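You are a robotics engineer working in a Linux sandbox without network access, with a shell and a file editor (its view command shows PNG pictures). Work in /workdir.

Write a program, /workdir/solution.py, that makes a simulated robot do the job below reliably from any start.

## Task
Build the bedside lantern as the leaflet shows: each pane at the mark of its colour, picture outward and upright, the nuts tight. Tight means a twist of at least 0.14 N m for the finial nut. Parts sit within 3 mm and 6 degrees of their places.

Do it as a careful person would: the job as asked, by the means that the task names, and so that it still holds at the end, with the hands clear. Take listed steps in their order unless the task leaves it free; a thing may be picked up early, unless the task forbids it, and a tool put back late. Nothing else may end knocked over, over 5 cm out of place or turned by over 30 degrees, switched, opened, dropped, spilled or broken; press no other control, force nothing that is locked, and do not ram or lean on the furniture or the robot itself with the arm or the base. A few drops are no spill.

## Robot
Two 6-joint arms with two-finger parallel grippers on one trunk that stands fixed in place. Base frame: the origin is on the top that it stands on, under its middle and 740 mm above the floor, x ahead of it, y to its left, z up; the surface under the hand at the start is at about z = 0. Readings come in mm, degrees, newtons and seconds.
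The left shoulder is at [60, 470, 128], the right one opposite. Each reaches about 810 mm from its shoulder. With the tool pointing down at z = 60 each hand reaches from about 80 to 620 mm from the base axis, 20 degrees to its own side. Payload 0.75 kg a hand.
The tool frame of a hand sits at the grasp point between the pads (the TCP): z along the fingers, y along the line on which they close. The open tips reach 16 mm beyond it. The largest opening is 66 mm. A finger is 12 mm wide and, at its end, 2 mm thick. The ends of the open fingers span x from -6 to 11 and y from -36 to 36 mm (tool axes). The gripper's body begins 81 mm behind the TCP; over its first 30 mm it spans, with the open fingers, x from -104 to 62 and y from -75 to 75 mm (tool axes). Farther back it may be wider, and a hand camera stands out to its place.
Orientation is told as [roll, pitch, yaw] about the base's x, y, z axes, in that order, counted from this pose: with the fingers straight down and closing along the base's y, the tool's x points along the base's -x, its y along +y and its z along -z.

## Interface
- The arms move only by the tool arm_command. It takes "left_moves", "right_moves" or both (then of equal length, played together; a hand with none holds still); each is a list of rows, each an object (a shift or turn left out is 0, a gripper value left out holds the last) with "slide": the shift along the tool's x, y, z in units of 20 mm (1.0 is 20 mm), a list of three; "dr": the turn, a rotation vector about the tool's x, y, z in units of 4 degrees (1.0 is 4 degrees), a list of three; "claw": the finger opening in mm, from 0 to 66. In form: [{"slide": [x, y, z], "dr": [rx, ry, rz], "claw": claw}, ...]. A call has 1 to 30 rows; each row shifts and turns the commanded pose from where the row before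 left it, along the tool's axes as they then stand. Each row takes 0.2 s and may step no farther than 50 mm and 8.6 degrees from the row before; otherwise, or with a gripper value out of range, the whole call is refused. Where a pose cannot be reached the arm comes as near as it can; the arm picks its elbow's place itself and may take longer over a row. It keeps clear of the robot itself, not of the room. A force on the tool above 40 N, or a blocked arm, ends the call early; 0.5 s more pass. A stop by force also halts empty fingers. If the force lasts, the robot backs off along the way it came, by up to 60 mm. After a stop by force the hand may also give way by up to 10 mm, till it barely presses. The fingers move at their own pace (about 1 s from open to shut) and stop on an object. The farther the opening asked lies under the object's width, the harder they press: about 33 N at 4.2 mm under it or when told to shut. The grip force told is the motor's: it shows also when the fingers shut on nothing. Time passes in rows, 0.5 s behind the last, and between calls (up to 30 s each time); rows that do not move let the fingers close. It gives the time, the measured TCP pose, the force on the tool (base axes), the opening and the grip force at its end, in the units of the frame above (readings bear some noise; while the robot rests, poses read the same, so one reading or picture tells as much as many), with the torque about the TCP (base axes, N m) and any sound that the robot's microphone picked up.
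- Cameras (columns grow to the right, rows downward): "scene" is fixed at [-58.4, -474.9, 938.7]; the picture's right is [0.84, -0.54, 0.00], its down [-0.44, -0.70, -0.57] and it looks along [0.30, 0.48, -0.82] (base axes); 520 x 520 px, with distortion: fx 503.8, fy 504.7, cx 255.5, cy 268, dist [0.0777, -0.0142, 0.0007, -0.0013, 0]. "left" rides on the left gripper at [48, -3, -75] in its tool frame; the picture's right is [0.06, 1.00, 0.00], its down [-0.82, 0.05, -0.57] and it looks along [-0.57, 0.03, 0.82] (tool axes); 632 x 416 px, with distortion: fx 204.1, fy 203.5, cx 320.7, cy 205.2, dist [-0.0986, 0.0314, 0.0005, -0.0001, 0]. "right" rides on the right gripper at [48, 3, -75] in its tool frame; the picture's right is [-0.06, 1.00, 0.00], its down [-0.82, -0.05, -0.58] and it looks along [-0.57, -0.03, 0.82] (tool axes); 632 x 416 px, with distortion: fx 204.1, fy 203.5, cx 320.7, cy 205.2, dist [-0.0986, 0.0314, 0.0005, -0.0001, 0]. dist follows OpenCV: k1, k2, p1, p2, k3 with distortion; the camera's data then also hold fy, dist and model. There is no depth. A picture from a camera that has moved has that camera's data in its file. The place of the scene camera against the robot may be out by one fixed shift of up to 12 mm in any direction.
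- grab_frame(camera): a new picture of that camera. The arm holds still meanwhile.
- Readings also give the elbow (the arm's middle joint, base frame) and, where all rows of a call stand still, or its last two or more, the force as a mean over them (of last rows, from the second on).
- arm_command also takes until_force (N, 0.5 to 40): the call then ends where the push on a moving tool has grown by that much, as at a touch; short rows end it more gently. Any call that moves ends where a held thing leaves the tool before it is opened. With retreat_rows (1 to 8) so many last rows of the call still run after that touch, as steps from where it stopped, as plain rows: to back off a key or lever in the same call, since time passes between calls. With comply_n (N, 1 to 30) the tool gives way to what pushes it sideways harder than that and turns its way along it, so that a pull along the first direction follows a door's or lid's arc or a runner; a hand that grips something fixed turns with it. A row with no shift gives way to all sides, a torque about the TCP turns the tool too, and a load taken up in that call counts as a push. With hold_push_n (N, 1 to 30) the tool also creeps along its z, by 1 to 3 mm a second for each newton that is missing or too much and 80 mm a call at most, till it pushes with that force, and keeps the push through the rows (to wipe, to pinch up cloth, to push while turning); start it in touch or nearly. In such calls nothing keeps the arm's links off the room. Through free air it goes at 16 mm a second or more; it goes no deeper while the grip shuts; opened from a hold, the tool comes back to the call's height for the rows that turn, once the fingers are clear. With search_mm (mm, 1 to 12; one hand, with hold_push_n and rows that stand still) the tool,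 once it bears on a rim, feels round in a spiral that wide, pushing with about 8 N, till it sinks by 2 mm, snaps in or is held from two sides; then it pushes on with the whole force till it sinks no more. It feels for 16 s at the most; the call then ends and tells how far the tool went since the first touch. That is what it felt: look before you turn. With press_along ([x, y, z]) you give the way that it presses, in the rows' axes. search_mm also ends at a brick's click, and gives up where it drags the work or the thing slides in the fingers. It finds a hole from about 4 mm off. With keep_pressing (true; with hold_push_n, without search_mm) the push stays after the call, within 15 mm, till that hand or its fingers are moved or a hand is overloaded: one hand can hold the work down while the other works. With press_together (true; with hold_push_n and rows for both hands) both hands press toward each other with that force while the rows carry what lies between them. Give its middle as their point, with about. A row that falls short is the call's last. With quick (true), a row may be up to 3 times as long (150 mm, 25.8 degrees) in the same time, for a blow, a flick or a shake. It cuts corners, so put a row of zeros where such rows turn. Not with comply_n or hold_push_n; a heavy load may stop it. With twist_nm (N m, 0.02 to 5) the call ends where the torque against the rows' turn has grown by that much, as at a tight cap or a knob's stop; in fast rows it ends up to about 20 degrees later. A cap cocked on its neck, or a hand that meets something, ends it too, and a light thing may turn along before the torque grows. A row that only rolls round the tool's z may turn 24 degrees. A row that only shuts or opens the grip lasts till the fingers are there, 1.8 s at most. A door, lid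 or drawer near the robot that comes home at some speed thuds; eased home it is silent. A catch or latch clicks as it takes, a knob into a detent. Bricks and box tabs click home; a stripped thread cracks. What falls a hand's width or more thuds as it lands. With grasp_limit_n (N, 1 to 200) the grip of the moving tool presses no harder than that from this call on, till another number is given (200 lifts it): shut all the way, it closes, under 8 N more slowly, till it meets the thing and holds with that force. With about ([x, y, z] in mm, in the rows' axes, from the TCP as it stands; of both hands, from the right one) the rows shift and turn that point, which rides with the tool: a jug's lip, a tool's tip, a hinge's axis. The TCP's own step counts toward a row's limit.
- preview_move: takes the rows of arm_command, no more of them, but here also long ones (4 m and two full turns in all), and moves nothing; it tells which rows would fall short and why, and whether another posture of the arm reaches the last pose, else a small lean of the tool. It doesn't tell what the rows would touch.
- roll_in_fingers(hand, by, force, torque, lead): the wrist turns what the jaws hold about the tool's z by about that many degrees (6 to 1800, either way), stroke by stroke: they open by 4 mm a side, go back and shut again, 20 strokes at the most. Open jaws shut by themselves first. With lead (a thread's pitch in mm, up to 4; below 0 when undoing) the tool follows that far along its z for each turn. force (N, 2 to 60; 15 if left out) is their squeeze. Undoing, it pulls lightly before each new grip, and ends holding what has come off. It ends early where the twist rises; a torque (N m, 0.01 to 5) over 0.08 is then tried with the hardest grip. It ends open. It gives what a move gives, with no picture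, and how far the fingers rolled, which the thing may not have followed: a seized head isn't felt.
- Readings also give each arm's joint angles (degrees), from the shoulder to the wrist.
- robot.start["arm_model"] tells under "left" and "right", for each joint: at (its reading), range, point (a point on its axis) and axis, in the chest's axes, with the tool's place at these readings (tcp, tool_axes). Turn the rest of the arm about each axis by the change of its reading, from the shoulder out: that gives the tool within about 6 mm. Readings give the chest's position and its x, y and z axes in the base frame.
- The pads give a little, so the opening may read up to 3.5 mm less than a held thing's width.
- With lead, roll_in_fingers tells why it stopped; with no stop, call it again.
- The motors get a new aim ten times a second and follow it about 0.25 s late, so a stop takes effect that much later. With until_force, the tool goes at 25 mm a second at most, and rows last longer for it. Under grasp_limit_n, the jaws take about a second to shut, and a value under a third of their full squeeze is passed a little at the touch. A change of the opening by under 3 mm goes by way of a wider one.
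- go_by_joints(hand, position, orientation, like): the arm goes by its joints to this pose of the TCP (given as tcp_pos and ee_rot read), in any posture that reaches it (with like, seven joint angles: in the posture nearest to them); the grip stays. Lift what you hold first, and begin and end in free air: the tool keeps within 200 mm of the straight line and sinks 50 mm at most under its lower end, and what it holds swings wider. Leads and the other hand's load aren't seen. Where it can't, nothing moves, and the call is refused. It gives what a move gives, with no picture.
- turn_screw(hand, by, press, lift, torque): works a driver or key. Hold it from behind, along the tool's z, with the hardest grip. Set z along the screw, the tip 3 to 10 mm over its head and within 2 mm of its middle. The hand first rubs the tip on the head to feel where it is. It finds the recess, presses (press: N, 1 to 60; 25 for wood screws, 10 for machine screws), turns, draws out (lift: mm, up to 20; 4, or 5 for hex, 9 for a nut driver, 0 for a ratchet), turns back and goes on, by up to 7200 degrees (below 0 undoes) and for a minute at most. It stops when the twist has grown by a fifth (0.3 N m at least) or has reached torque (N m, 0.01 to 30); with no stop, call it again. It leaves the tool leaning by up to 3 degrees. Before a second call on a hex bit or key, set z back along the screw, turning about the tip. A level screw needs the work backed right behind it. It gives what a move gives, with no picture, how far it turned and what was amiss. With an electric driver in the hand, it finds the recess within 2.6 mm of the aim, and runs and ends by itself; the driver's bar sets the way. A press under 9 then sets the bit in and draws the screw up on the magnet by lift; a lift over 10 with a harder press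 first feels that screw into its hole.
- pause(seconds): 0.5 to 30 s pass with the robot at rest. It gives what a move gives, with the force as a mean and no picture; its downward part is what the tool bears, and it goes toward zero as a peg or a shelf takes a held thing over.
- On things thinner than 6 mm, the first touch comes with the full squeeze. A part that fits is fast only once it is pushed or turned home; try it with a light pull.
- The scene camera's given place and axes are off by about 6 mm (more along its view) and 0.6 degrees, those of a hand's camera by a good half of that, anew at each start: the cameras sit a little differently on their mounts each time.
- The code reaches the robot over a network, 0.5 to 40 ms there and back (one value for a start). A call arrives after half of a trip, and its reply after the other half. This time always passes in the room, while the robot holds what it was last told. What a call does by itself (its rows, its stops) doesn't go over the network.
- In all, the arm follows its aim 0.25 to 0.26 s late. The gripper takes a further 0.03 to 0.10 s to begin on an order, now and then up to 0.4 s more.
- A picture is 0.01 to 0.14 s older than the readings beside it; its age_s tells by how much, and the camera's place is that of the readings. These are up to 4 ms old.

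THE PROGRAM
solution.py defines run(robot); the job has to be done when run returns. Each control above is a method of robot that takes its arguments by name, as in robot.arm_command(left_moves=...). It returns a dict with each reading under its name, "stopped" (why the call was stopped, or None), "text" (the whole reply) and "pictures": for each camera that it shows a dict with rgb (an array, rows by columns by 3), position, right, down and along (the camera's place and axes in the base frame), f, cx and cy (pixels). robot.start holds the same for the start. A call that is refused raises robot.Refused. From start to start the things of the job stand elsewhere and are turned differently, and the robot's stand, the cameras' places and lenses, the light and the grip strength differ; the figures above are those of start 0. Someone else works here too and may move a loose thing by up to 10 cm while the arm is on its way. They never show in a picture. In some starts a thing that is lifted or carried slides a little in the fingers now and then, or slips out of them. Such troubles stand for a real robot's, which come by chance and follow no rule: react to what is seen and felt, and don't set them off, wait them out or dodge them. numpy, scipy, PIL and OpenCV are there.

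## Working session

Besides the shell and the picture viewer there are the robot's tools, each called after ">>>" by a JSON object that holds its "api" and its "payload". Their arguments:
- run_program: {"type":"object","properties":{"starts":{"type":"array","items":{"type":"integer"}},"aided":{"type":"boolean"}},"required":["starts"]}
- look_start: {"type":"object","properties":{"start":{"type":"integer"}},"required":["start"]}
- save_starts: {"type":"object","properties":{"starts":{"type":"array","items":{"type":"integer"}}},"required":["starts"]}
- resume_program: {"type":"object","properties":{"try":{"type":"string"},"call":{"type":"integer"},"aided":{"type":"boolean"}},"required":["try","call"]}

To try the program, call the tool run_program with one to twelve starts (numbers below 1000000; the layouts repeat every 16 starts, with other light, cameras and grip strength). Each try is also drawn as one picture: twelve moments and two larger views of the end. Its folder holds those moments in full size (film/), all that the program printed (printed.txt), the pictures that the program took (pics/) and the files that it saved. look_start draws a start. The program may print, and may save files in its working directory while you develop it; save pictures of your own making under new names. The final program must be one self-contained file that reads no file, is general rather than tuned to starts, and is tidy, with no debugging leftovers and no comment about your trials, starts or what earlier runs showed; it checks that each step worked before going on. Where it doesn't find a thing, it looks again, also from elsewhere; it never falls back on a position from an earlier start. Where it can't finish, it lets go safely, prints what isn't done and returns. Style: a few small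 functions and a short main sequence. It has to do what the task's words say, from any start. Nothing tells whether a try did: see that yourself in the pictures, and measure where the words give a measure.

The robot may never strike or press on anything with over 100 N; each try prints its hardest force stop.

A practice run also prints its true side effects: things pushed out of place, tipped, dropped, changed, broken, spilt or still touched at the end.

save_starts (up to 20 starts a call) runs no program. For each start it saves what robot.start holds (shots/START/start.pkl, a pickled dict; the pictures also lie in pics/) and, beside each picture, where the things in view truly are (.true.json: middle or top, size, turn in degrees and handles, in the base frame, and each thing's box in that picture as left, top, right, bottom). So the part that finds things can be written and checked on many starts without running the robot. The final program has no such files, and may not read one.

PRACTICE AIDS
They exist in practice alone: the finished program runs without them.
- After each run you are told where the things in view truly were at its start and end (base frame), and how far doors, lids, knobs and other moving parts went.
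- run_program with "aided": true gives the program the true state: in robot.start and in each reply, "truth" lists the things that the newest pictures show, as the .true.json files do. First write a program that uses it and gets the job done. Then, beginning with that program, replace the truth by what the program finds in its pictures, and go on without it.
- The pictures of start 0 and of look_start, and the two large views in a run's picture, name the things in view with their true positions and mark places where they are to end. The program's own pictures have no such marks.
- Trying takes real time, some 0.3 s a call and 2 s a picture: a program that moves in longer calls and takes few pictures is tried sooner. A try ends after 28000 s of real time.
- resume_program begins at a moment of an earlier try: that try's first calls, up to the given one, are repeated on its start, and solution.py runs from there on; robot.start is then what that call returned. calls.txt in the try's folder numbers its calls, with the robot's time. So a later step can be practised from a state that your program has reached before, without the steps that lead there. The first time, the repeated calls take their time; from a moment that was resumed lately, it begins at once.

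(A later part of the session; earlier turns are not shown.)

```bash
cd /workdir && cat src/a_geometry.py src/b_shapes.py src/c_vision.py
```

```text
"""Builds the bedside lantern: candle, posts, panes, top frame, nuts and roof on the base.

The hand cameras find the parts by colour and then follow them by their edges. One Kalman filter holds
the poses of all parts and the errors of both arms, so each picture also calibrates the arm that took it.
Lengths are in mm and angles in degrees; a pose is a 4 x 4 matrix.
"""
import functools
import itertools
import math

import cv2
import numpy as np
from numpy.linalg import inv, norm
from scipy.spatial import ConvexHull
from scipy.spatial.transform import Rotation

RAD = math.pi / 180
X, Y, Z = np.eye(3)


class Failure(Exception):
    """A step could not be done."""


# ---------------------------------------------------------------- geometry

def pose(shift=(0, 0, 0), turn=(0, 0, 0)):
    result = np.eye(4)
    result[:3, :3] = cv2.Rodrigues(np.array(turn, float) * RAD)[0]
    result[:3, 3] = shift
    return result


def unpose(frame):
    """Shift and rotation vector of a pose, as six numbers."""
    return np.r_[frame[:3, 3], Rotation.from_matrix(frame[:3, :3]).as_rotvec(degrees=True)]


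def nudged(frame, step):
    return frame @ pose(step[:3], step[3:])


def shifted(frame, shift):
    return pose(shift) @ frame


def between(first, second, share):
    return nudged(first, share * unpose(inv(first) @ second))


def moved(frame, points):
    return np.asarray(points, float) @ frame[:3, :3].T + frame[:3, 3]


def unit(vectors):
    return vectors / (norm(vectors, axis=-1, keepdims=True) + 1e-12)


def heading(vector):
    return math.degrees(math.atan2(vector[1], vector[0]))


def tilt(frame):
    return math.degrees(math.acos(np.clip(frame[2, 2], -1, 1)))


def adjoint(frame):
    """Turns a small step in the frame's own axes into a twist in its parent's axes."""
    axes = frame[:3, :3]
    return np.block([[axes, np.cross(frame[:3, 3], axes.T).T * RAD], [np.zeros((3, 3)), axes]])


def pointing(place, yaw, lean=0, bank=0):
    """Tool pose with the fingers down, leaning forward along the yaw and banked to the side."""
    return pose(place, yaw * Z) @ pose(turn=(180 - lean) * Y) @ pose(turn=bank * X)


# ---------------------------------------------------------------- kinematics

UPPER_ARM, FOREARM, HAND = 305.94, 300.0, 199.7
LINKS = ((0, Z), (0, Y), (UPPER_ARM, Y), (0, Z), (FOREARM, Y), (0, Z))
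LOWEST = np.array([-170, -85, 16, -150, 18, -168])
HIGHEST = np.array([170, 76, 158, 150, 121, 168])


def joint_frames(root, angles):
    """The frames of the six joints, and last that of the tool."""
    frames = []
    for (length, axis), angle in zip(LINKS, angles):
        root = root @ pose(length * Z, angle * axis)
        frames.append(root)
    return frames + [root @ pose(HAND * Z)]


def joint_angles(root, tool):
    """Inverse kinematics, elbow up. Out of reach, the elbow comes out straight."""
    tool = inv(root) @ tool
    wrist = tool[:3, 3] - HAND * tool[:3, 2]
    elbow = math.acos(np.clip((wrist @ wrist - UPPER_ARM ** 2 - FOREARM ** 2) / (2 * UPPER_ARM * FOREARM), -1, 1))
    shoulder = (math.atan2(norm(wrist[:2]), wrist[2])
                - math.atan2(FOREARM * math.sin(elbow), UPPER_ARM + FOREARM * math.cos(elbow)))
    rest = inv(pose(turn=heading(wrist) * Z) @ pose(turn=(shoulder + elbow) / RAD * Y)) @ tool
    return np.array([heading(wrist), shoulder / RAD, elbow / RAD,
                     heading(rest[:2, 2]), tilt(rest), heading(rest[2, :2] * (-1, 1))])


# ---------------------------------------------------------------- shapes

def box(low, high):
    return np.array(list(itertools.product(*zip(low, high))), float)


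def circle(radius, height, corners=24, centre=(0, 0)):
    angles = (np.arange(corners) + 0.5) * 2 * math.pi / corners
    return np.c_[centre[0] + radius * np.cos(angles), centre[1] + radius * np.sin(angles), np.full(corners, height)]


def lathe(profile, corners=24, centre=(0, 0)):
    return np.vstack([circle(radius, height, corners, centre) for radius, height in profile])


def rectangle(low, high, height):
    return box((*low, height), (*high, height))[[0, 2, 6, 4]]


def fourfold(*parts):
    return [moved(pose(turn=90 * k * Z), part) for k in range(4) for part in parts]


class Shape:
    """Convex solids and loops drawn on their top faces, with sample points along all edges."""

    def __init__(self, solids, loops=(), spacing=3.0):
        self.solids, self.planes, edges = solids, [], []
        for corners in solids:
            hull = ConvexHull(corners)
            self.planes.append(np.unique(hull.equations.round(5), axis=0))
            for i, neighbours in enumerate(hull.neighbors):
                for j in neighbours[neighbours > i]:
                    faces = hull.equations[[i, j], :3]
                    if faces[0] @ faces[1] < 0.9999:
                        edges.append((*corners[np.intersect1d(hull.simplices[i], hull.simplices[j])], *faces))
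        edges += [(a, b, Z, Z) for loop in loops for a, b in zip(loop, np.roll(loop, 1, axis=0))]
        rows = []
        for a, b, one, other in edges:
            count = math.ceil(norm(b - a) / spacing)
            rows += [(a + (b - a) * (k + 0.5) / count, (b - a) / count, one, other) for k in range(count)]
        self.samples = np.array(rows)
        bend = (self.samples[:, 2] * self.samples[:, 3]).sum(1)
        self.sharp = (bend < 0.8) | (bend > 0.9999)
        corners = np.vstack(solids)
        self.middle = (corners.min(0) + corners.max(0)) / 2
        self.radius = norm(corners - self.middle, axis=1).max()
        points = np.vstack([corners, self.samples[:, 0]])
        self.points = points[np.unique((points / 5).round(), axis=0, return_index=True)[1]]

    def edges(self, eye):
        """Points and steps along the outline and the sharp edges that face an eye."""
        front = ((eye - self.samples[:, :1]) * self.samples[:, 2:]).sum(2) > 0
        return self.samples[(front[:, 0] != front[:, 1]) | (front[:, 0] & self.sharp), :2]

    def hides(self, points, eye):
        hidden = np.zeros(len(points), bool)
        for planes in self.planes:
            near = points @ planes[:, :3].T + planes[:, 3] + 0.2
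            rate = planes[:, :3] @ eye + planes[:, 3] + 0.2 - near + 1e-9
            crossing = -near / rate
            hidden |= np.where(rate < 0, crossing, 0).max(1).clip(0) < np.where(rate > 0, crossing, 1).min(1).clip(None, 1)
        return hidden

    def clearance(self, points):
        return min((points @ planes[:, :3].T + planes[:, 3]).max(1).min() for planes in self.planes)


def gap_between(one, here, other, there):
    """A lower bound for the distance between two placed shapes; below zero where they overlap."""
    apart = norm(moved(here, one.middle) - moved(there, other.middle)) - one.radius - other.radius
    if apart > 50:
        return apart
    relative = inv(there) @ here
    return min(other.clearance(moved(relative, one.points)), one.clearance(moved(inv(relative), other.points)))


BOARD_TOP, BASE_TOP, ROD_TOP, PITCH, SOCKET = 9, 22, 154, 55, 18
POST_HEIGHT, PANE_HEIGHT, FRAME_HEIGHT = 120, 115, 8
ROD = lathe([(2.1, BASE_TOP), (2.1, ROD_TOP)], 12, (PITCH, PITCH))
BASE = Shape([box((-80, -80, 0), (80, 80, BASE_TOP)), *fourfold(ROD)],
             fourfold(rectangle((64.9, -25.4), (74.9, 25.4), BASE_TOP)), 4)
POST = Shape([box((-11, -11, 0), (11, 11, POST_HEIGHT))],
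             [circle(2.8, POST_HEIGHT, 12), *fourfold(rectangle((6.7, -2), (11, 2), POST_HEIGHT))])
PANE = Shape([box((-1.5, -48, 0), (1.5, 48, PANE_HEIGHT))])
FRAME = Shape([box((-75, -75, 0), (75, 75, FRAME_HEIGHT))],
              [rectangle((-34, -34), (34, 34), FRAME_HEIGHT), *fourfold(circle(2.8, FRAME_HEIGHT, 12, (PITCH, PITCH)))])
NUT = Shape([lathe([(9.8, 0), (9.8, 12.7), (2.2, 24)])], spacing=2)
CANDLE = Shape([lathe([(19, 0), (19, 38)]), lathe([(2, 38), (4.3, 45), (0.8, 58)], 12)])
ROOF = Shape([np.vstack([box((-40, -40, 6), (40, 40, 10)), rectangle((-4, -4), (4, 4), 28)]),
              lathe([(6, 28), (6, 43), (4.8, 44)], 12)])

FINGER = np.array([(8.8, 0.25, 16.5), (-1.15, -0.12, 15.5), (15.2, 17.5, -19), (-18.5, 4.74, -31)])


def fingers(gap):
    return [(FINGER + gap / 2 * Y) * (1, side, 1) for side in (1, -1)]


@functools.lru_cache(None)
def gripper(gap):
    """The fingers at this opening, and their rail, the two cameras and the wrist with some room around them."""
    finger = np.vstack([rectangle((-2, 0), (9.5, 2.5), 16.5), box((-27, 0, -68), (27, 24, -35))]) + gap / 2 * Y
    return Shape([finger, finger * (1, -1, 1), box((-31, -81, -100), (31, 81, -64)), box((27, -16, -97), (67, 16, -68)),
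                  box((-110, -27, -139), (-36, 27, -80)), box((-36, -36, -228), (36, 36, -97))], spacing=8)


ARM_TUBE = Shape([box((-38, -38, -30), (38, 38, FOREARM - 30))], spacing=25)
TABLE = Shape([box((-400, -900, -100), (900, 900, 0)), box((830, -900, 0), (930, 900, 900))], spacing=500)
MAST = Shape([lathe([(52, 0), (52, 40), (38, 100)], 12), lathe([(35, 0), (35, 900)], 8)], spacing=15)
ARM_FOOT = Shape([box((-105, -105, -128), (105, 105, -105)), lathe([(80, -128), (80, 30)], 8)], spacing=20)


# ---------------------------------------------------------------- pictures

def camera_pose(picture):
    result = pose(picture["position"])
    result[:3, :3] = Rotation.from_matrix(np.c_[picture["right"], picture["down"], picture["along"]]).as_matrix()
    return result


class Photo:
    """A picture from a hand's camera, with the part that its own fingers leave free."""

    def __init__(self, picture, mount, gap):
        self.rgb = picture["rgb"]
        self.image = cv2.GaussianBlur(np.sqrt(self.rgb.astype(np.float32) + 8) / 5, (0, 0), 0.6)
        self.focal = np.array([picture["f"], picture["fy"]])
        self.centre = np.array([picture["cx"], picture["cy"]])
        self.dist = np.array(picture["dist"], float)
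        height, width = self.rgb.shape[:2]
        self.free = np.pad(np.ones((height - 64, width - 8), np.uint8), ((4, 60), (4, 4)))
        if gap is not None:
            for finger, border in zip(fingers(gap), (width, 0)):
                a, b, c, d = self.pixels(moved(inv(mount), finger))
                outline = np.int32([[b, a, c, c - (0, 14), (border, c[1] - 22), (border, height), (d[0], height), d]])
                cv2.polylines(cv2.fillPoly(self.free, outline, 0), outline, True, 0, 7)

    def pixels(self, points):
        """Where points, given in the camera's axes, lie in the picture."""
        x, y = np.moveaxis(np.clip(points[..., :2] / np.maximum(points[..., 2:], 1e-3), -3, 3), -1, 0)
        k1, k2, p1, p2 = self.dist[:4]
        square = x * x + y * y
        gain = 1 + k1 * square + k2 * square ** 2 + 2 * (p1 * y + p2 * x)
        return np.stack([x * gain + p2 * square, y * gain + p1 * square], -1) * self.focal + self.centre

    def shows(self, points):
        column, row = np.moveaxis(self.pixels(points).round().astype(int), -1, 0)
        height, width = self.free.shape
        return (self.free[row.clip(0, height - 1), column.clip(0, width - 1)] > 0) & (points[..., 2] > 20)

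    def project(self, frame, edges):
        """Pixels and normals of edge samples, their lengths in pixels, and how a step of the frame moves them."""
        points = moved(frame, edges[:, 0])
        pixels = self.pixels(points)
        slope = (self.pixels(points[:, None] + 0.01 * frame[:3, :3].T) - pixels[:, None]) * 100
        along = np.einsum("nk,nkj->nj", edges[:, 1], slope)
        normals = unit(along)[:, ::-1] * (-1, 1)
        across = np.einsum("nkj,nj->nk", slope, normals)
        return pixels, normals, norm(along, axis=1), np.c_[across, np.cross(edges[:, 0], across) * RAD]

    def contrast(self, pixels, normals, reach):
        """Edge strength across each sample, in steps of half a pixel from -reach to reach."""
        offsets = np.arange(-reach - 0.5, reach + 0.6, 0.5)[:, None]
        values = 0
        for side in (-1.2, 0, 1.2):
            where = np.float32((pixels + side * normals[:, ::-1] * (1, -1))[:, None] + offsets * normals[:, None])
            values += cv2.remap(self.image, where, None, cv2.INTER_CUBIC, borderMode=cv2.BORDER_REPLICATE) / 3
        return norm(values[:, 2:] - values[:, :-2], axis=-1)


def nearest_edges(strength, reach):
    """Offset in pixels and trust of the best edge in each contrast profile."""
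    inner, offsets = strength[:, 1:-1], np.arange(-reach + 0.5, reach, 0.5)
    peaks = (inner >= strength[:, :-2]) & (inner > strength[:, 2:])
    best = (peaks * np.sqrt(inner) * np.exp(-(offsets / reach) ** 2)).argmax(1)
    rows = np.arange(len(best))
    a, b, c = (strength[rows, best + k] for k in range(3))
    trust = peaks[rows, best] * np.clip(b / 0.09 - 0.3, 0, 1)
    return offsets[best] + np.clip(0.25 * (a - c) / np.minimum(a - 2 * b + c, -1e-6), -0.5, 0.5), trust


def coarse_step(photo, frame, edges, cov):
    """Random search, within the uncertainty, for the step that lays the edges best on the picture's."""
    pixels, normals, lengths, slopes = photo.project(frame, edges[::1 + len(edges) // 250])
    slopes = slopes @ np.linalg.cholesky(cov)
    spread = np.percentile(norm(slopes, axis=1), 70)
    if spread < 0.7:
        return np.zeros(6)
    reach = int(min(4 * spread + 3, 60))
    strength = photo.contrast(pixels, normals, reach)
    strength = strength / (strength + 0.12)
    strength = (strength - cv2.blur(strength, (25, 1))) * np.float32(lengths.clip(0, 3) / lengths.clip(0, 3).sum())[:, None]
    random, best, size = np.random.default_rng(0), np.zeros((1, 6)), 1.2
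    while size * spread > 0.25:
        steps = np.vstack([best, best[random.integers(len(best), size=1200)] + size * random.normal(size=(1200, 6))])
        smooth = cv2.GaussianBlur(strength, (25, 1), min(4, 0.5 * size * spread))
        columns = (2 * (steps @ slopes.T + reach) + 0.5).astype(int).clip(0, 4 * reach)
        score = smooth[np.arange(len(slopes)), columns].sum(1) - 0.002 * (steps ** 2).sum(1)
        best, size = steps[np.argsort(-score)[:20]], size * 0.5
    return np.linalg.cholesky(cov) @ best[0]


def fit_edges(photo, frame, edges, cov):
    """The step of the frame that fits the picture, its covariance, and the share of edges that are found."""
    step = coarse_step(photo, frame, edges, cov)
    for reach in (3, 2, 2):
        pixels, normals, lengths, slopes = photo.project(nudged(frame, step), edges)
        offsets, trust = nearest_edges(photo.contrast(pixels, normals, reach), reach)
        wanted, lengths = offsets + slopes @ step, lengths.clip(0, 4) / 4
        for scale in (reach / 2, 0.7, 0.5):
            weights = trust * lengths / (1 + ((slopes @ step - wanted) / scale) ** 2) ** 2 / 0.5 ** 2
            left = inv(inv(cov) + slopes.T @ (slopes * weights[:, None]))
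            step = left @ slopes.T @ (weights * wanted)
    return step, left, (trust * lengths)[abs(slopes @ step - wanted) < 0.8].sum() / lengths.sum()


# ---------------------------------------------------------------- the estimate

class Node:
    """A frame that rides on a parent; its small error is six numbers of the filter's state."""

    def __init__(self, scene, parent=None, local=np.eye(4), slack=np.zeros(6), shape=None, name=""):
        self.scene, self.shape, self.name = scene, shape, name
        self.columns = slice(len(scene.cov), len(scene.cov) + 6)
        scene.cov = np.pad(scene.cov, (0, 6))
        scene.nodes.append(self)
        self.put(parent, local, slack)

    def put(self, parent, local, slack):
        self.parent, self.local = parent, local
        self.scene.cov[self.columns] = self.scene.cov[:, self.columns] = 0
        self.loosen(slack)

    def loosen(self, slack):
        self.scene.cov[self.columns, self.columns] += np.diag(np.square(slack))

    def correct(self, step):
        self.local = nudged(self.local, step)

    @property
    def world(self):
        return self.local if self.parent is None else self.parent.world @ self.local

    def own_twists(self):
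        return adjoint(self.world)

    def twists(self):
        """How each number of the state moves this frame."""
        twists = np.zeros((6, len(self.scene.cov))) if self.parent is None else self.parent.twists()
        twists[:, self.columns] = self.own_twists()
        return twists


class Joints(Node):
    """The joints of an arm, whose true angles lie off the readings by constant amounts."""
    angles = offsets = np.zeros(6)

    def correct(self, step):
        self.offsets = self.offsets + step

    @property
    def world(self):
        return joint_frames(self.parent.world, self.angles + self.offsets)[-1]

    def own_twists(self):
        frames = joint_frames(self.parent.world, self.angles + self.offsets)
        return np.array([adjoint(frame)[:, 3:] @ axis for frame, (_, axis) in zip(frames, LINKS)]).T


class Scene:
    """All frames, and the covariance of their errors."""

    def __init__(self):
        self.cov, self.nodes = np.zeros((0, 0)), []
        self.fixtures = [(TABLE, pose()), (MAST, pose())]

    @property
    def things(self):
        return [node for node in self.nodes if node.shape is not None]

    def visible_edges(self, photo, eye, thing, frame):
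        edges = thing.shape.edges(moved(inv(frame), eye[:3, 3]))
        edges = edges[photo.shows(moved(inv(eye) @ frame, edges[:, 0]))]
        for other in self.things:
            back = inv(frame if other is thing else other.world)
            edges = edges[~other.shape.hides(moved(back @ frame, edges[:, 0]), moved(back, eye[:3, 3]))]
        return edges

    def measure(self, photo, camera, thing, edges=None, needed=0.3):
        """Fits a thing to a photo and, if enough of its edges are found, updates all. None if it is not in view."""
        frame, eye = thing.world, camera.world
        edges = self.visible_edges(photo, eye, thing, frame) if edges is None else edges
        if len(edges) < 12:
            return None
        effect = inv(adjoint(frame)) @ (thing.twists() - camera.twists())
        cov = effect @ self.cov @ effect.T + np.diag(np.square([0.12, 0.12, 0.12, 0.06, 0.06, 0.06]))
        step, left, found = fit_edges(photo, inv(eye) @ frame, edges, cov)
        if found >= needed:
            gain = self.cov @ effect.T @ inv(cov)
            self.cov = self.cov - gain @ (cov - left) @ gain.T
            self.cov = (self.cov + self.cov.T) / 2
            for node in self.nodes:
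                node.correct(gain[node.columns] @ step)
        return found
```

```bash
cd /workdir && cat src/d_arm.py src/e_look.py
```

```text
# ---------------------------------------------------------------- the arms

REACH_OF_JOINTS = np.array([9, 9, 7, 4, 4, 2])


class Arm:
    """One arm: its calibrated tool and camera, and its motion."""

    def __init__(self, robot, scene, name):
        self.robot, self.scene, self.name = robot, scene, name
        self.side = 1 if name == "left" else -1
        self.root = pose((60, 470 * self.side, 128))
        self.other = None
        scene.fixtures.append((ARM_FOOT, self.root))
        self.stand = Node(scene, None, self.root, (4, 2, 1.5, 0.25, 0.25, 0.25))
        self.joints = Joints(scene, self.stand, slack=(0.8, 0.5, 0.5, 2.5, 1.5, 2.5))
        self.tool = Node(scene, self.joints, slack=(0.5, 0.5, 0.7, 0.15, 0.15, 0.15))
        picture = robot.start["pictures"][name]
        self.note(robot.start)
        self.command, self.claw = self.reading, 66
        self.mount = inv(self.reading) @ camera_pose(picture)
        self.camera = Node(scene, self.tool, self.mount, (2.5, 2.5, 5, 0.3, 0.3, 0.3))

    def note(self, reply):
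        self.reply = reply
        turn = Rotation.from_euler("xyz", reply[self.name + "_ee_rot"], degrees=True).as_rotvec(degrees=True)
        self.follow(pose(reply[self.name + "_tcp_pos"], turn) @ pose(turn=180 * Y))
        self.gap = reply[self.name + "_finger_gap"]
        self.force = np.array(reply[self.name + "_contact_force"])

    def follow(self, reading):
        angles = joint_angles(self.root, reading)
        if self.joints.angles.any():
            travel = min(norm((angles - self.joints.angles) * (2, 2, 2, 1, 1, 1)) / 150, 1)
            self.tool.loosen(np.array([0.25, 0.25, 0.25, 0.06, 0.06, 0.06]) * math.sqrt(travel))
        self.reading, self.joints.angles = reading, angles

    def solve(self, tool):
        """The joint readings at which the tool truly has this pose."""
        return joint_angles(self.stand.local, tool @ inv(self.tool.local)) - self.joints.offsets

    def reaches(self, tool):
        angles = self.solve(tool)
        return bool(np.all((LOWEST <= angles) & (angles <= HIGHEST)))

    def play(self, path, claw=None, **options):
        """Commands a list of joint angles, one for each row."""
        self.claw = self.claw if claw is None else claw
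        for first in range(0, len(path), 30):
            rows = []
            for angles in path[first:first + 30]:
                goal = joint_frames(self.root, angles)[-1]
                step, self.command = unpose(inv(self.command) @ goal), goal
                rows.append({"slide": list(step[:3] / 20), "dr": list(step[3:] / 4), "claw": self.claw})
            self.note(self.robot.arm_command(**{self.name + "_moves": rows}, **options))
            if self.reply["stopped"]:
                self.command = self.reading
                return False
        return True

    @property
    def aim(self):
        return joint_angles(self.root, self.command)

    def rows(self, waypoints, pace):
        """Joint angles, row by row, through the waypoints at about this many mm a row, with a soft start and stop."""
        fine = [self.aim]
        for goal in waypoints:
            fine += list(np.linspace(fine[-1], goal, 2 + int(abs(goal - fine[-1]).max() / 3))[1:])
        frames = [joint_frames(self.root, angles)[-1] for angles in fine]
        steps = np.array([unpose(inv(a) @ b) for a, b in zip(frames, frames[1:])])
        cost = np.r_[0, np.cumsum(np.maximum(norm(steps[:, :3], axis=1) / pace, norm(steps[:, 3:], axis=1) / 8) + 1e-6)]
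        speed = np.ones(1) if cost[-1] <= 0.5 else np.r_[0.5, np.ones(max(math.ceil(cost[-1] - 1), 0)), 0.5]
        marks = np.cumsum(speed) / speed.sum() * cost[-1]
        return list(np.array([np.interp(marks, cost, column) for column in np.array(fine).T]).T)

    def body(self, angles, claw):
        frames = joint_frames(self.stand.local, angles + self.joints.offsets)
        return [(gripper(round(claw)), frames[-1] @ self.tool.local), (ARM_TUBE, frames[3])]

    def clearance(self, angles, claw, ignored=(), alone=False):
        """The distance between the arm, with what it holds, and all else."""
        body = self.body(angles, claw)
        held = [thing for thing in self.scene.things if thing.parent is self.tool]
        body += [(thing.shape, body[0][1] @ thing.local) for thing in held if thing not in ignored]
        others = [(thing.shape, thing.world) for thing in self.scene.things if thing not in [*held, *ignored]]
        gaps = [gap_between(*a, *b) for a in body for b in others + self.scene.fixtures]
        if not alone:
            gaps += [gap_between(*a, *b) - 25 for a in body for b in self.other.body(self.other.joints.angles, self.other.gap)]
        return min(gaps)

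    def raised(self, tool, height):
        """This pose higher up, drawn in toward the shoulder as far as the reach demands."""
        inward = unit((self.root[:3, 3] - tool[:3, 3]) * (1, 1, 0))
        poses = (shifted(tool, height * Z + step * inward) for step in range(0, 200, 10))
        return next(filter(self.reaches, poses), tool)

    def route(self, tool, claw):
        """Joint waypoints of a clear way to this pose, or None."""
        start, goal = self.joints.angles, self.solve(tool)
        needed = min(14, self.clearance(start, claw) - 1.5, max(self.clearance(goal, claw) - 1.5, 2))
        if self.clearance(goal, claw) < 3:
            return None
        lifts = sorted(itertools.product((0, 40, 90, 160, 240), repeat=2), key=sum)
        detours = [[], [self.solve(self.home)]]
        for detour, (first, last) in itertools.product(detours, lifts):
            way = [start, self.solve(self.raised(self.tool.world, first)), *detour, self.solve(self.raised(tool, last)), goal]
            steps = [q for a, b in zip(way, way[1:]) for q in np.linspace(a, b, 2 + int(norm((b - a) * REACH_OF_JOINTS) / 20))]
            if all(self.clearance(q, claw) > needed for q in steps[3::4] + steps):
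                return way[1:]
        return None

    def travel(self, tool, claw=None):
        """By a clear way to a true tool pose, with no regard to the arm's sag."""
        way = self.route(tool, max(self.gap, claw or 0))
        if way is None and norm(self.other.tool.world - self.other.home) > 40:
            self.other.travel(self.other.home)
            way = self.route(tool, max(self.gap, claw or 0))
        if way is None:
            raise Failure(f"the {self.name} arm finds no clear way")
        path = self.rows(way, 35)
        if not self.play(path + path[-1:], claw):
            raise Failure(f"the {self.name} arm was stopped on its way")

    @property
    def home(self):
        return pointing((150, 290 * self.side, 270), -62 * self.side)

    def move(self, *tools, pace=35, rest=0, **options):
        path = self.rows([self.solve(tool) for tool in tools], pace)
        return self.play(path + path[-1:] * rest, **options)

    def slide(self, tool, pace=12, **options):
        """On a straight line to a true tool pose, with the command as far ahead of the joints as it is now."""
        lead, start = self.aim - self.joints.angles, self.tool.world
        count = 1 + int(norm(tool[:3, 3] - start[:3, 3]) / 15)
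        line = [self.solve(between(start, tool, (k + 1) / count)) + lead for k in range(count)]
        return self.play(self.rows(line, pace), **options)

    def grip(self, claw, rows=2, **options):
        self.play([self.aim] * rows, claw, **options)

    def photo(self, masked=True):
        picture = self.robot.grab_frame(camera=self.name)["pictures"][self.name]
        self.follow(camera_pose(picture) @ inv(self.mount))
        return Photo(picture, self.camera.local, self.gap if masked else None)


# ---------------------------------------------------------------- looking

def look(arm, things=None, photo=None):
    """Takes a photo and updates the estimate. Gives the share of edges found for each thing in view."""
    photo, eye = photo or arm.photo(), arm.camera.world[:3, 3]
    found = {}
    for thing in sorted(things or arm.scene.things, key=lambda t: norm(t.world[:3, 3] - eye) / t.shape.radius):
        share = arm.scene.measure(photo, arm.camera, thing)
        if share is not None:
            found[thing] = share
    return found


def measure_mount(arm, photo):
    """Finds the camera's place on the gripper from the outline of the open fingers."""
    shares = np.linspace(0.05, 0.95, 12)[:, None]
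    edges = np.vstack([np.stack([finger[a] + shares * (finger[b] - finger[a]), 0 * shares + (finger[b] - finger[a]) / 12], 1)
                       for finger in fingers(arm.gap) for a, b in ((0, 2), (1, 3), (0, 1))])
    return arm.scene.measure(photo, arm.camera, arm.tool, edges, 0.6)


def gaze(arm, target, azimuth, dip, distance, roll=0):
    """The tool pose at which the camera sees the target in the free part of its picture."""
    turn = pointing((0, 0, 0), azimuth, 90 - dip)
    eye = target - distance * turn[:3, 2]
    turn = turn @ pose(turn=roll * Z) @ pose(turn=10 * Y)
    return shifted(turn, eye - turn[:3, :3] @ arm.camera.local[:3, 3])


def best_fit(photo, camera, thing, guesses, slack):
    """Fits the thing from each of several poses. Gives the largest share of edges found, and that fit's pose."""
    eye, fits = camera.world, [(0, guesses[0])]
    for guess in guesses:
        edges = thing.scene.visible_edges(photo, eye, thing, guess)
        if len(edges) >= 12:
            step, _, found = fit_edges(photo, inv(eye) @ guess, edges, np.diag(np.square(slack)))
            fits.append((found, nudged(guess, step)))
    return max(fits, key=lambda fit: fit[0])
```

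```bash
cd /workdir && cat src/f_handle.py devtools.py solution.py
```

```text
# ---------------------------------------------------------------- picking and placing

PAD = np.array([3, 0, 11])


class Grasp:
    """A way to hold a part: the tool's pose in the part's frame, and the width between the fingers."""

    def __init__(self, point, yaw, lean, width, depth, cost=0, pad=PAD):
        self.tool = pointing(point, yaw, lean) @ pose(-pad)
        self.width, self.depth, self.opening, self.cost = width, depth, min(width + 18, 66), abs(lean) + cost


LEANS = (0, 10, -10, 20, -20, 30, -30, 40, -40)
GRASPS = {
    POST: [Grasp((0, 0, 85), yaw, lean, 22, 35) for yaw in range(0, 360, 90) for lean in (*LEANS, 50)],
    PANE: [Grasp((0, aside, 85), yaw, lean, 3, 30, abs(aside)) for yaw in (90, 270) for lean in LEANS for aside in (0, 15, -15)],
    FRAME: [Grasp(moved(pose(turn=side * Z), (54.5, 0, 3)), side + yaw, lean, 41, 5)
            for side in range(0, 360, 90) for yaw in (90, 270) for lean in LEANS[:5]],
    NUT: [Grasp((0, 0, 9), yaw, 0, 19, 16, pad=9.5 * Z) for yaw in range(0, 360, 30)],
    CANDLE: [Grasp((0, 0, 30), yaw, lean, 38, 15) for yaw in range(0, 360, 15) for lean in LEANS[:7]],
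    ROOF: [Grasp((0, 0, 36), yaw, lean, 12, 8) for yaw in range(0, 360, 15) for lean in LEANS[:7]],
}


def strain(arm, tool):
    """How awkward a pose is for the arm; infinite if it is out of reach."""
    angles = arm.solve(tool)
    room = np.minimum(angles - LOWEST, HIGHEST - angles)
    return np.inf if room.min() < 0 else (np.clip((20, 20, 30, 100, 15, 80) - room, 0, None) * (1, 1, 1.2, 0.3, 1, 0.2)).sum()


def plan(arms, thing, goals, grasps, lift):
    """The easiest arm, grasp and goal pose by which the thing can be taken and set down from a height, or None."""
    options = []
    for arm, grasp in itertools.product(arms, grasps):
        start = thing.world @ grasp.tool
        cost = grasp.cost + strain(arm, start) + strain(arm, shifted(start, 45 * Z))
        for goal in goals if cost < np.inf else ():
            end = goal @ grasp.tool
            options.append((cost + strain(arm, end) + strain(arm, shifted(end, lift * Z)), arm, grasp, goal))
    for cost, arm, grasp, goal in sorted(options, key=lambda option: option[0]):
        ends = [shifted(frame @ grasp.tool, height * Z) for frame in (thing.world, goal) for height in (0, 25)]
        if cost < np.inf and all(arm.clearance(arm.solve(end), grasp.opening, [thing], alone=True) > 0.5 for end in ends):
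            return arm, grasp, goal
    return None


def check_hold(arm, thing):
    """Measures how the thing sits in the fingers, where it may have slid or swung."""
    photo, pad = arm.photo(), arm.tool.world @ pose(PAD)
    down = unit(-pad[2, :3] * (1, 0, 1))
    guesses = [pad @ pose(slide * down, swing * Y) @ inv(pad) @ thing.world for slide in range(0, 30, 5) for swing in (0, 6, -6)]
    found, frame = best_fit(photo, arm.camera, thing, guesses, (1.5, 1.5, 2, 1.5, 1.5, 1.5))
    thing.put(arm.tool, inv(arm.tool.world) @ frame, (1, 1, 1, 1, 1, 1.5))
    return look(arm, [thing], photo)


def pick(arm, thing, grasp):
    """Takes the thing and lifts it a little."""
    arm.travel(shifted(thing.world @ grasp.tool, (grasp.depth + 45) * Z), grasp.opening)
    look(arm)
    for height in (grasp.depth + 25, grasp.depth + 10, 8, 0):
        arm.slide(shifted(thing.world @ grasp.tool, height * Z))
        if height == grasp.depth + 10:
            look(arm, [thing])
    arm.grip(0, 4)
    thing.put(arm.tool, inv(arm.tool.world) @ thing.world, (1, 1.5, 1, 1.5, 1.5, 2))
    arm.slide(shifted(arm.tool.world, 45 * Z))
    check_hold(arm, thing)


def watch(arm, target, azimuths, poses):
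    """Brings the idle arm's camera to where it sees the target from the side, clear of the other arm's poses."""
    busy = [part for tool in poses for part in arm.other.body(arm.other.solve(tool), 66)]
    for azimuth, distance, dip in itertools.product(azimuths, (220, 280, 340), (20, 35)):
        view = gaze(arm, target, azimuth, dip, distance)
        if (arm.reaches(view) and min(gap_between(*a, *b) for a in arm.body(arm.solve(view), 66) for b in busy) > 45
                and arm.clearance(arm.solve(view), 66) > 20 and arm.route(view, 66)):
            arm.travel(view, 66)
            return True
    return False


def carry(arm, thing, goal, **options):
    """Slides the held thing to a pose, and gives its offset from that pose."""
    arm.slide(goal @ inv(thing.local), **options)
    return unpose(inv(goal) @ thing.world)


def insert(arm, thing, base, seat, depth, azimuths):
    """Lowers the held thing onto its seat in the base's frame; its guides begin `depth` above the seat."""
    def above(height):
        return base.world @ shifted(seat, height * Z)

    def observe():
        for viewer in (arm, arm.other):
            look(viewer, [base, *[part for part in arm.scene.things if part.parent is base], thing])

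    arm.travel(above(depth + 35) @ inv(thing.local))
    check_hold(arm, thing)
    watch(arm.other, above(depth + 20)[:3, 3], azimuths, [above(h) @ inv(thing.local) for h in (0, depth / 2, depth + 35)])
    observe()
    for attempt in range(5):
        for height in (22, 14, 8, 4, 2):
            carry(arm, thing, above(depth + height))
            if height in (14, 4):
                observe()
        carry(arm, thing, above(depth - 2))
        offset = carry(arm, thing, above(depth - 6))
        if offset[2] < 3:
            break
        carry(arm, thing, above(depth + 30))
        thing.loosen((1, 1, 1, 1.5, 1.5, 1.5))
        observe()
    else:
        raise Failure(f"the {thing.name} does not go in")
    for height in [*range(depth - 30, 15, -25), *[h for h in (8, 3) if h < depth - 6], 0, -2]:
        carry(arm, thing, above(height))


def release(arm, thing, parent, local, grasp):
    arm.grip(grasp.width + 12, 3)
    parent.loosen((1.5, 1.5, 0.1, 0.05, 0.05, 0.7))
    thing.put(parent, local, (0.5, 0.5, 1, 0.4, 0.4, 1.5))
    arm.slide(shifted(arm.tool.world, (grasp.depth + 35) * Z))


def mount(arms, thing, base, seats, depth, azimuths):
    goals = [base.world @ seat for seat in seats]
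    choice = plan(arms, thing, goals, GRASPS[thing.shape], depth + 35)
    if choice is None:
        raise Failure(f"no arm can bring the {thing.name} to its place")
    arm, grasp, goal = choice
    seat = inv(base.world) @ goal
    pick(arm, thing, grasp)
    insert(arm, thing, base, seat, depth, azimuths)
    release(arm, thing, base, seat, grasp)
    look(arm)
    look(arm.other)


import sys,pickle,json,time
sys.path[:0]=['/workdir','/workdir/tools']
import main as M
from main import *
np.set_printoptions(suppress=True,linewidth=200,precision=2)
SH={'lantern base':'BASE','corner post':'POST','lantern pane':'PANE','top frame':'FRAME','finial nut':'NUT','battery candle':'CANDLE','lantern roof':'ROOF'}
def truth_things(scene,T,kinds=SH):
    out={}
    for x in T:
        n=x['name']
        if n not in kinds: continue
        c=x['centre'];foot=np.array([c[0],c[1],x['foot_top_z'][0]]);P=pose(foot,(x['yaw']+90)*Z);sl=(1,1,.3,.2,.2,1)
        if x['tilt']>5: continue
        if n=='lantern pane': P=pose(foot+[2*(x['tilt']>0),0,0],-x['tilt']*Y);sl=(1,1,.3,.2,1,.5)
        out.setdefault(SH[n].lower(),[]).append(Node(scene,None,P,sl,getattr(M,SH[n]),SH[n].lower()))
    return out
def draw(photo,arm,things=None,sc=2,flip=True):
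    s=arm.scene; im=cv2.resize((255*(photo.rgb/255.)**.7).astype(np.uint8)[...,::-1],None,fx=sc,fy=sc,interpolation=cv2.INTER_CUBIC); eye=arm.camera.world
    for t in things if things is not None else s.things:
        E=s.visible_edges(photo,eye,t,t.world)
        for u in photo.pixels(moved(inv(eye)@t.world,E[:,0])): cv2.circle(im,tuple(np.int32(((u+.5)*sc-.5)*16)),10,(0,255,0),-1,cv2.LINE_AA,4)
    return im[::-1,::-1].copy() if flip else im
class Fake:
    def __init__(s,i): s.start=pickle.load(open(f'/workdir/shots/{i}/start.pkl','rb'))
def sd(scene,a,b):
    e=inv(adjoint(a.world))@(a.twists()-b.twists()); return np.sqrt(np.diag(e@scene.cov@e.T))
class Rec:
    """counts calls, so that a state can be saved for resume_program"""
    def __init__(s,robot): s.__dict__['r']=robot; s.__dict__['n']=[0]
    def __getattr__(s,k):
        if k in('start','Refused'): return getattr(s.r,k)
        def call(**kw):
            s.n[0]+=1; return getattr(s.r,k)(**kw)
        return call
def save(name,robot,state):
    import copyreg
    copyreg.pickle(Rec,lambda o:(int,()))
    pickle.dump(state,open(name+'.pkl','wb')); print('saved',name,'at call',robot.n[0])
def load(path,robot):
    st=pickle.load(open(path,'rb'))
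    for a in st['arms']:
        a.robot=robot
        if not hasattr(a,'mount'): s0=Fake(2).start; a.mount=inv(Arm(Fake(2),Scene(),a.name).reading)@campose(s0['pictures'][a.name])
    for t in st['scene'].things: t.shape=getattr(M,t.name.split()[-1].upper(),t.shape)
    return st
def park(a): a.move(pointing((110,250*a.side,260),-80*a.side))
def quick_start(robot):
    sc=Scene(); arms=[Arm(robot,sc,h) for h in('left','right')]; arms[0].other,arms[1].other=arms[::-1]
    T={(x['name'],tuple(x['centre'])):x for x in robot.start['truth']}.values(); W=truth_things(sc,T); base=W['base'][0]
    for a in arms: a.move(shifted(a.tool.world,(0,0,max(0,240-a.tool.world[2,3]))),pointing((110,250*a.side,260),-80*a.side))
    for a in arms:
        c=base.world[:3,3]+40*Z; az=heading(c-a.root[:3,3])
        for k,(da,dip,roll) in enumerate([(0,50,0),(25,45,60),(-20,45,80),(-30,50,0),(0,40,-70),(30,50,-50),(0,65,0)]):
            T=gaze(a,c,az+da,dip,340,roll)
            for _ in range(30):
                if not a.reaches(T): T=shifted(T,10*unit((a.root[:3,3]-T[:3,3])*[1,1,0]))
            a.move(T,rest=1)
            p=a.photo(False); measure_mount(a,p); p=a.photo(); r=look(a,[base]+W['frame']+W['post'],p)
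        print(a.name,a.joints.offsets,{t.name:round(float(v),2) for t,v in r.items()})
        if a.side<0 or 1: park(a)
    return dict(scene=sc,arms=arms,W=W)
import glob
from PIL import Image
def pic(f):
    d={k:np.array(v) if isinstance(v,list) else v for k,v in json.load(open(f[:-4]+'.json')).items()}; d['rgb']=np.array(Image.open(f)); return d
def campose(p):
    c=pose(p['position']); c[:3,:3]=Rotation.from_matrix(np.c_[p['right'],p['down'],p['along']]).as_matrix(); return c
def replay_to(a,p,m0,gap=66.):
    T=campose(p)@inv(m0); a.note({a.name+'_tcp_pos':T[:3,3],a.name+'_ee_rot':Rotation.from_matrix((T@pose(turn=180*Y))[:3,:3]).as_euler('xyz',degrees=True),a.name+'_finger_gap':gap,a.name+'_contact_force':[0,0,0]})
NP=[0]
def show(a,things=None,tag='',sc=2):
    p=a.photo(); r=look(a,things,p); NP[0]+=1; cv2.imwrite(f'o{NP[0]:03d}{tag}{a.name[0]}.png',draw(p,a,things,sc)); return {t.name:round(float(v),2) for t,v in r.items()}
def err(thing,goal): return unpose(inv(goal)@thing.world)
def carry(a,thing,goal,**k): return a.slide(goal@inv(thing.world)@a.tool.world,**k)

LOG=[None]
def log(*a):
    if LOG[0] is None: LOG[0]=open('log.txt','w')
    print(*a,file=LOG[0],flush=True)
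def f1(v,n=1): return '['+' '.join(f'{x:.{n}f}' for x in v)+']'
def hook(robot,pictures=True):
    look0,carry0,plan0=M.look,M.carry,M.plan
    def look(arm,things=None,photo=None):
        photo=photo or arm.photo(); before={t:inv(arm.camera.world)@t.world for t in arm.scene.things}; r=look0(arm,things,photo)
        log(robot.n[0],' look',arm.name[0],*[f"{t.name}:{v:.2f}/{norm(unpose(inv(before[t])@inv(arm.camera.world)@t.world)[:3]):.1f}" for t,v in r.items()])
        if pictures: cv2.imwrite(f'o{robot.n[0]:04d}{arm.name[0]}.jpg',draw(photo,arm,list(r)))
        return r
    def carry(arm,thing,goal,**k):
        r=carry0(arm,thing,goal,**k); log(robot.n[0],'  carry z',round(goal[2,3],1),f1(r),'F',f1(arm.force,0),'gap',arm.gap,arm.reply['stopped'] or ''); return r
    def plan(arms,thing,*a,**k):
        t=time.process_time(); r=plan0(arms,thing,*a,**k)
        log(robot.n[0],'PLAN',thing.name,f1(thing.world[:3,3]),r and (r[0].name,f1(unpose(r[1].tool)),r[1].cost,f1(r[2][:3,3])),round(time.process_time()-t,1),'s'); return r
    M.look,M.carry,M.plan=look,carry,plan
    play0=M.Arm.play; J=open('joints.txt','w')
    def play(arm,path,*a,**k):
        a0,q0=arm.aim,arm.joints.angles; r=play0(arm,path,*a,**k)
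        print(robot.n[0],arm.name[0],len(path),f"{arm.reply['clock']:.1f}",'d',f1(arm.aim-a0,2),'lead0',f1(a0-q0,2),'lead',f1(arm.aim-arm.joints.angles,2),'q',f1(arm.joints.angles,0),'F',f1(arm.force,0),'M',f1(arm.reply[arm.name+'_moment'],2),'gap',arm.gap,arm.reply[arm.name+'_grip_force'],*[l for l in arm.reply['text'].split('\n') if not l.startswith(('left_','right_','clock','chest','left joints','right joints','stops so far'))],file=J,flush=True); return r
    M.Arm.play=play
    for n in ('pick','insert','release','watch','check_hold'):
        def wrap(f,n=n):
            def g(arm,*a,**k):
                r=f(arm,*a,**k); t=a[0]
                log(robot.n[0],n.upper(),arm.name[0],'t',arm.reply['clock'],'gap',arm.gap,f1(arm.tool.world[:3,3]),f1(unpose(t.local)) if isinstance(t,Node) else r); return r
            return g
        setattr(M,n,wrap(getattr(M,n)))
import contextlib,traceback
@contextlib.contextmanager
def guard(robot,st):
    try: yield
    except Exception as e:
        tb=e.__traceback__; loc={}
        while tb:
            loc.update({k:v for k,v in tb.tb_frame.f_locals.items() if isinstance(v,(np.ndarray,Node,Arm,Grasp,float))}); tb=tb.tb_next
        save('crash',robot,dict(st,loc=loc)); log(traceback.format_exc()); print('CRASH',repr(e))
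def explain(a,way,claw=66):
    sc=a.scene; held=[t for t in sc.things if t.parent is a.tool]
    for p,q_ in zip(way,way[1:]):
      for q in np.linspace(p,q_,6):
        body=a.body(q,claw); body+=[(t.shape,body[0][1]@t.local) for t in held]
        obs=[(t.shape,t.world,t.name) for t in sc.things if t not in held]+[(*f,'fix%d'%i) for i,f in enumerate(sc.fixtures)]+[(*b,'other') for b in a.other.body(a.other.joints.angles,a.other.gap)]
        g=sorted((round(gap_between(*b,*o[:2])),i,o[2]) for o in obs for i,b in enumerate(body))
        print(f1(body[0][1][:3,3],0),f1(q,0),g[:3])
import sys; sys.path.insert(0,'/workdir')
from devtools import *
def run(robot):
    sc=Scene(); L,R=[Arm(robot,sc,h) for h in('left','right')]; L.other,R.other=R,L
    rng=np.random.default_rng(1); D=[]
    L.move(L.home)
    for place in ((230,-30,200),(330,-120,150)):
        R.move(pointing(place,60),rest=3); q0=R.aim
        for i in range(110):
            d=rng.choice([-1,1],6)*rng.choice([.1,.2,.4,.8],6)
            if i%10<6 and i: d=abs(d)*np.sign(last)
            d=np.where(abs(R.aim+d-q0)>4,-d,d); last=d
            a0,p0=R.aim,R.joints.angles; R.play([R.aim+d]); p1=R.joints.angles; R.note(robot.pause(seconds=.5)); p2=R.joints.angles
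            if i%2: R.note(robot.pause(seconds=1))
            D.append((a0,p0,R.aim,p1,p2,R.joints.angles))
    np.save('D.npy',np.array(D))
```

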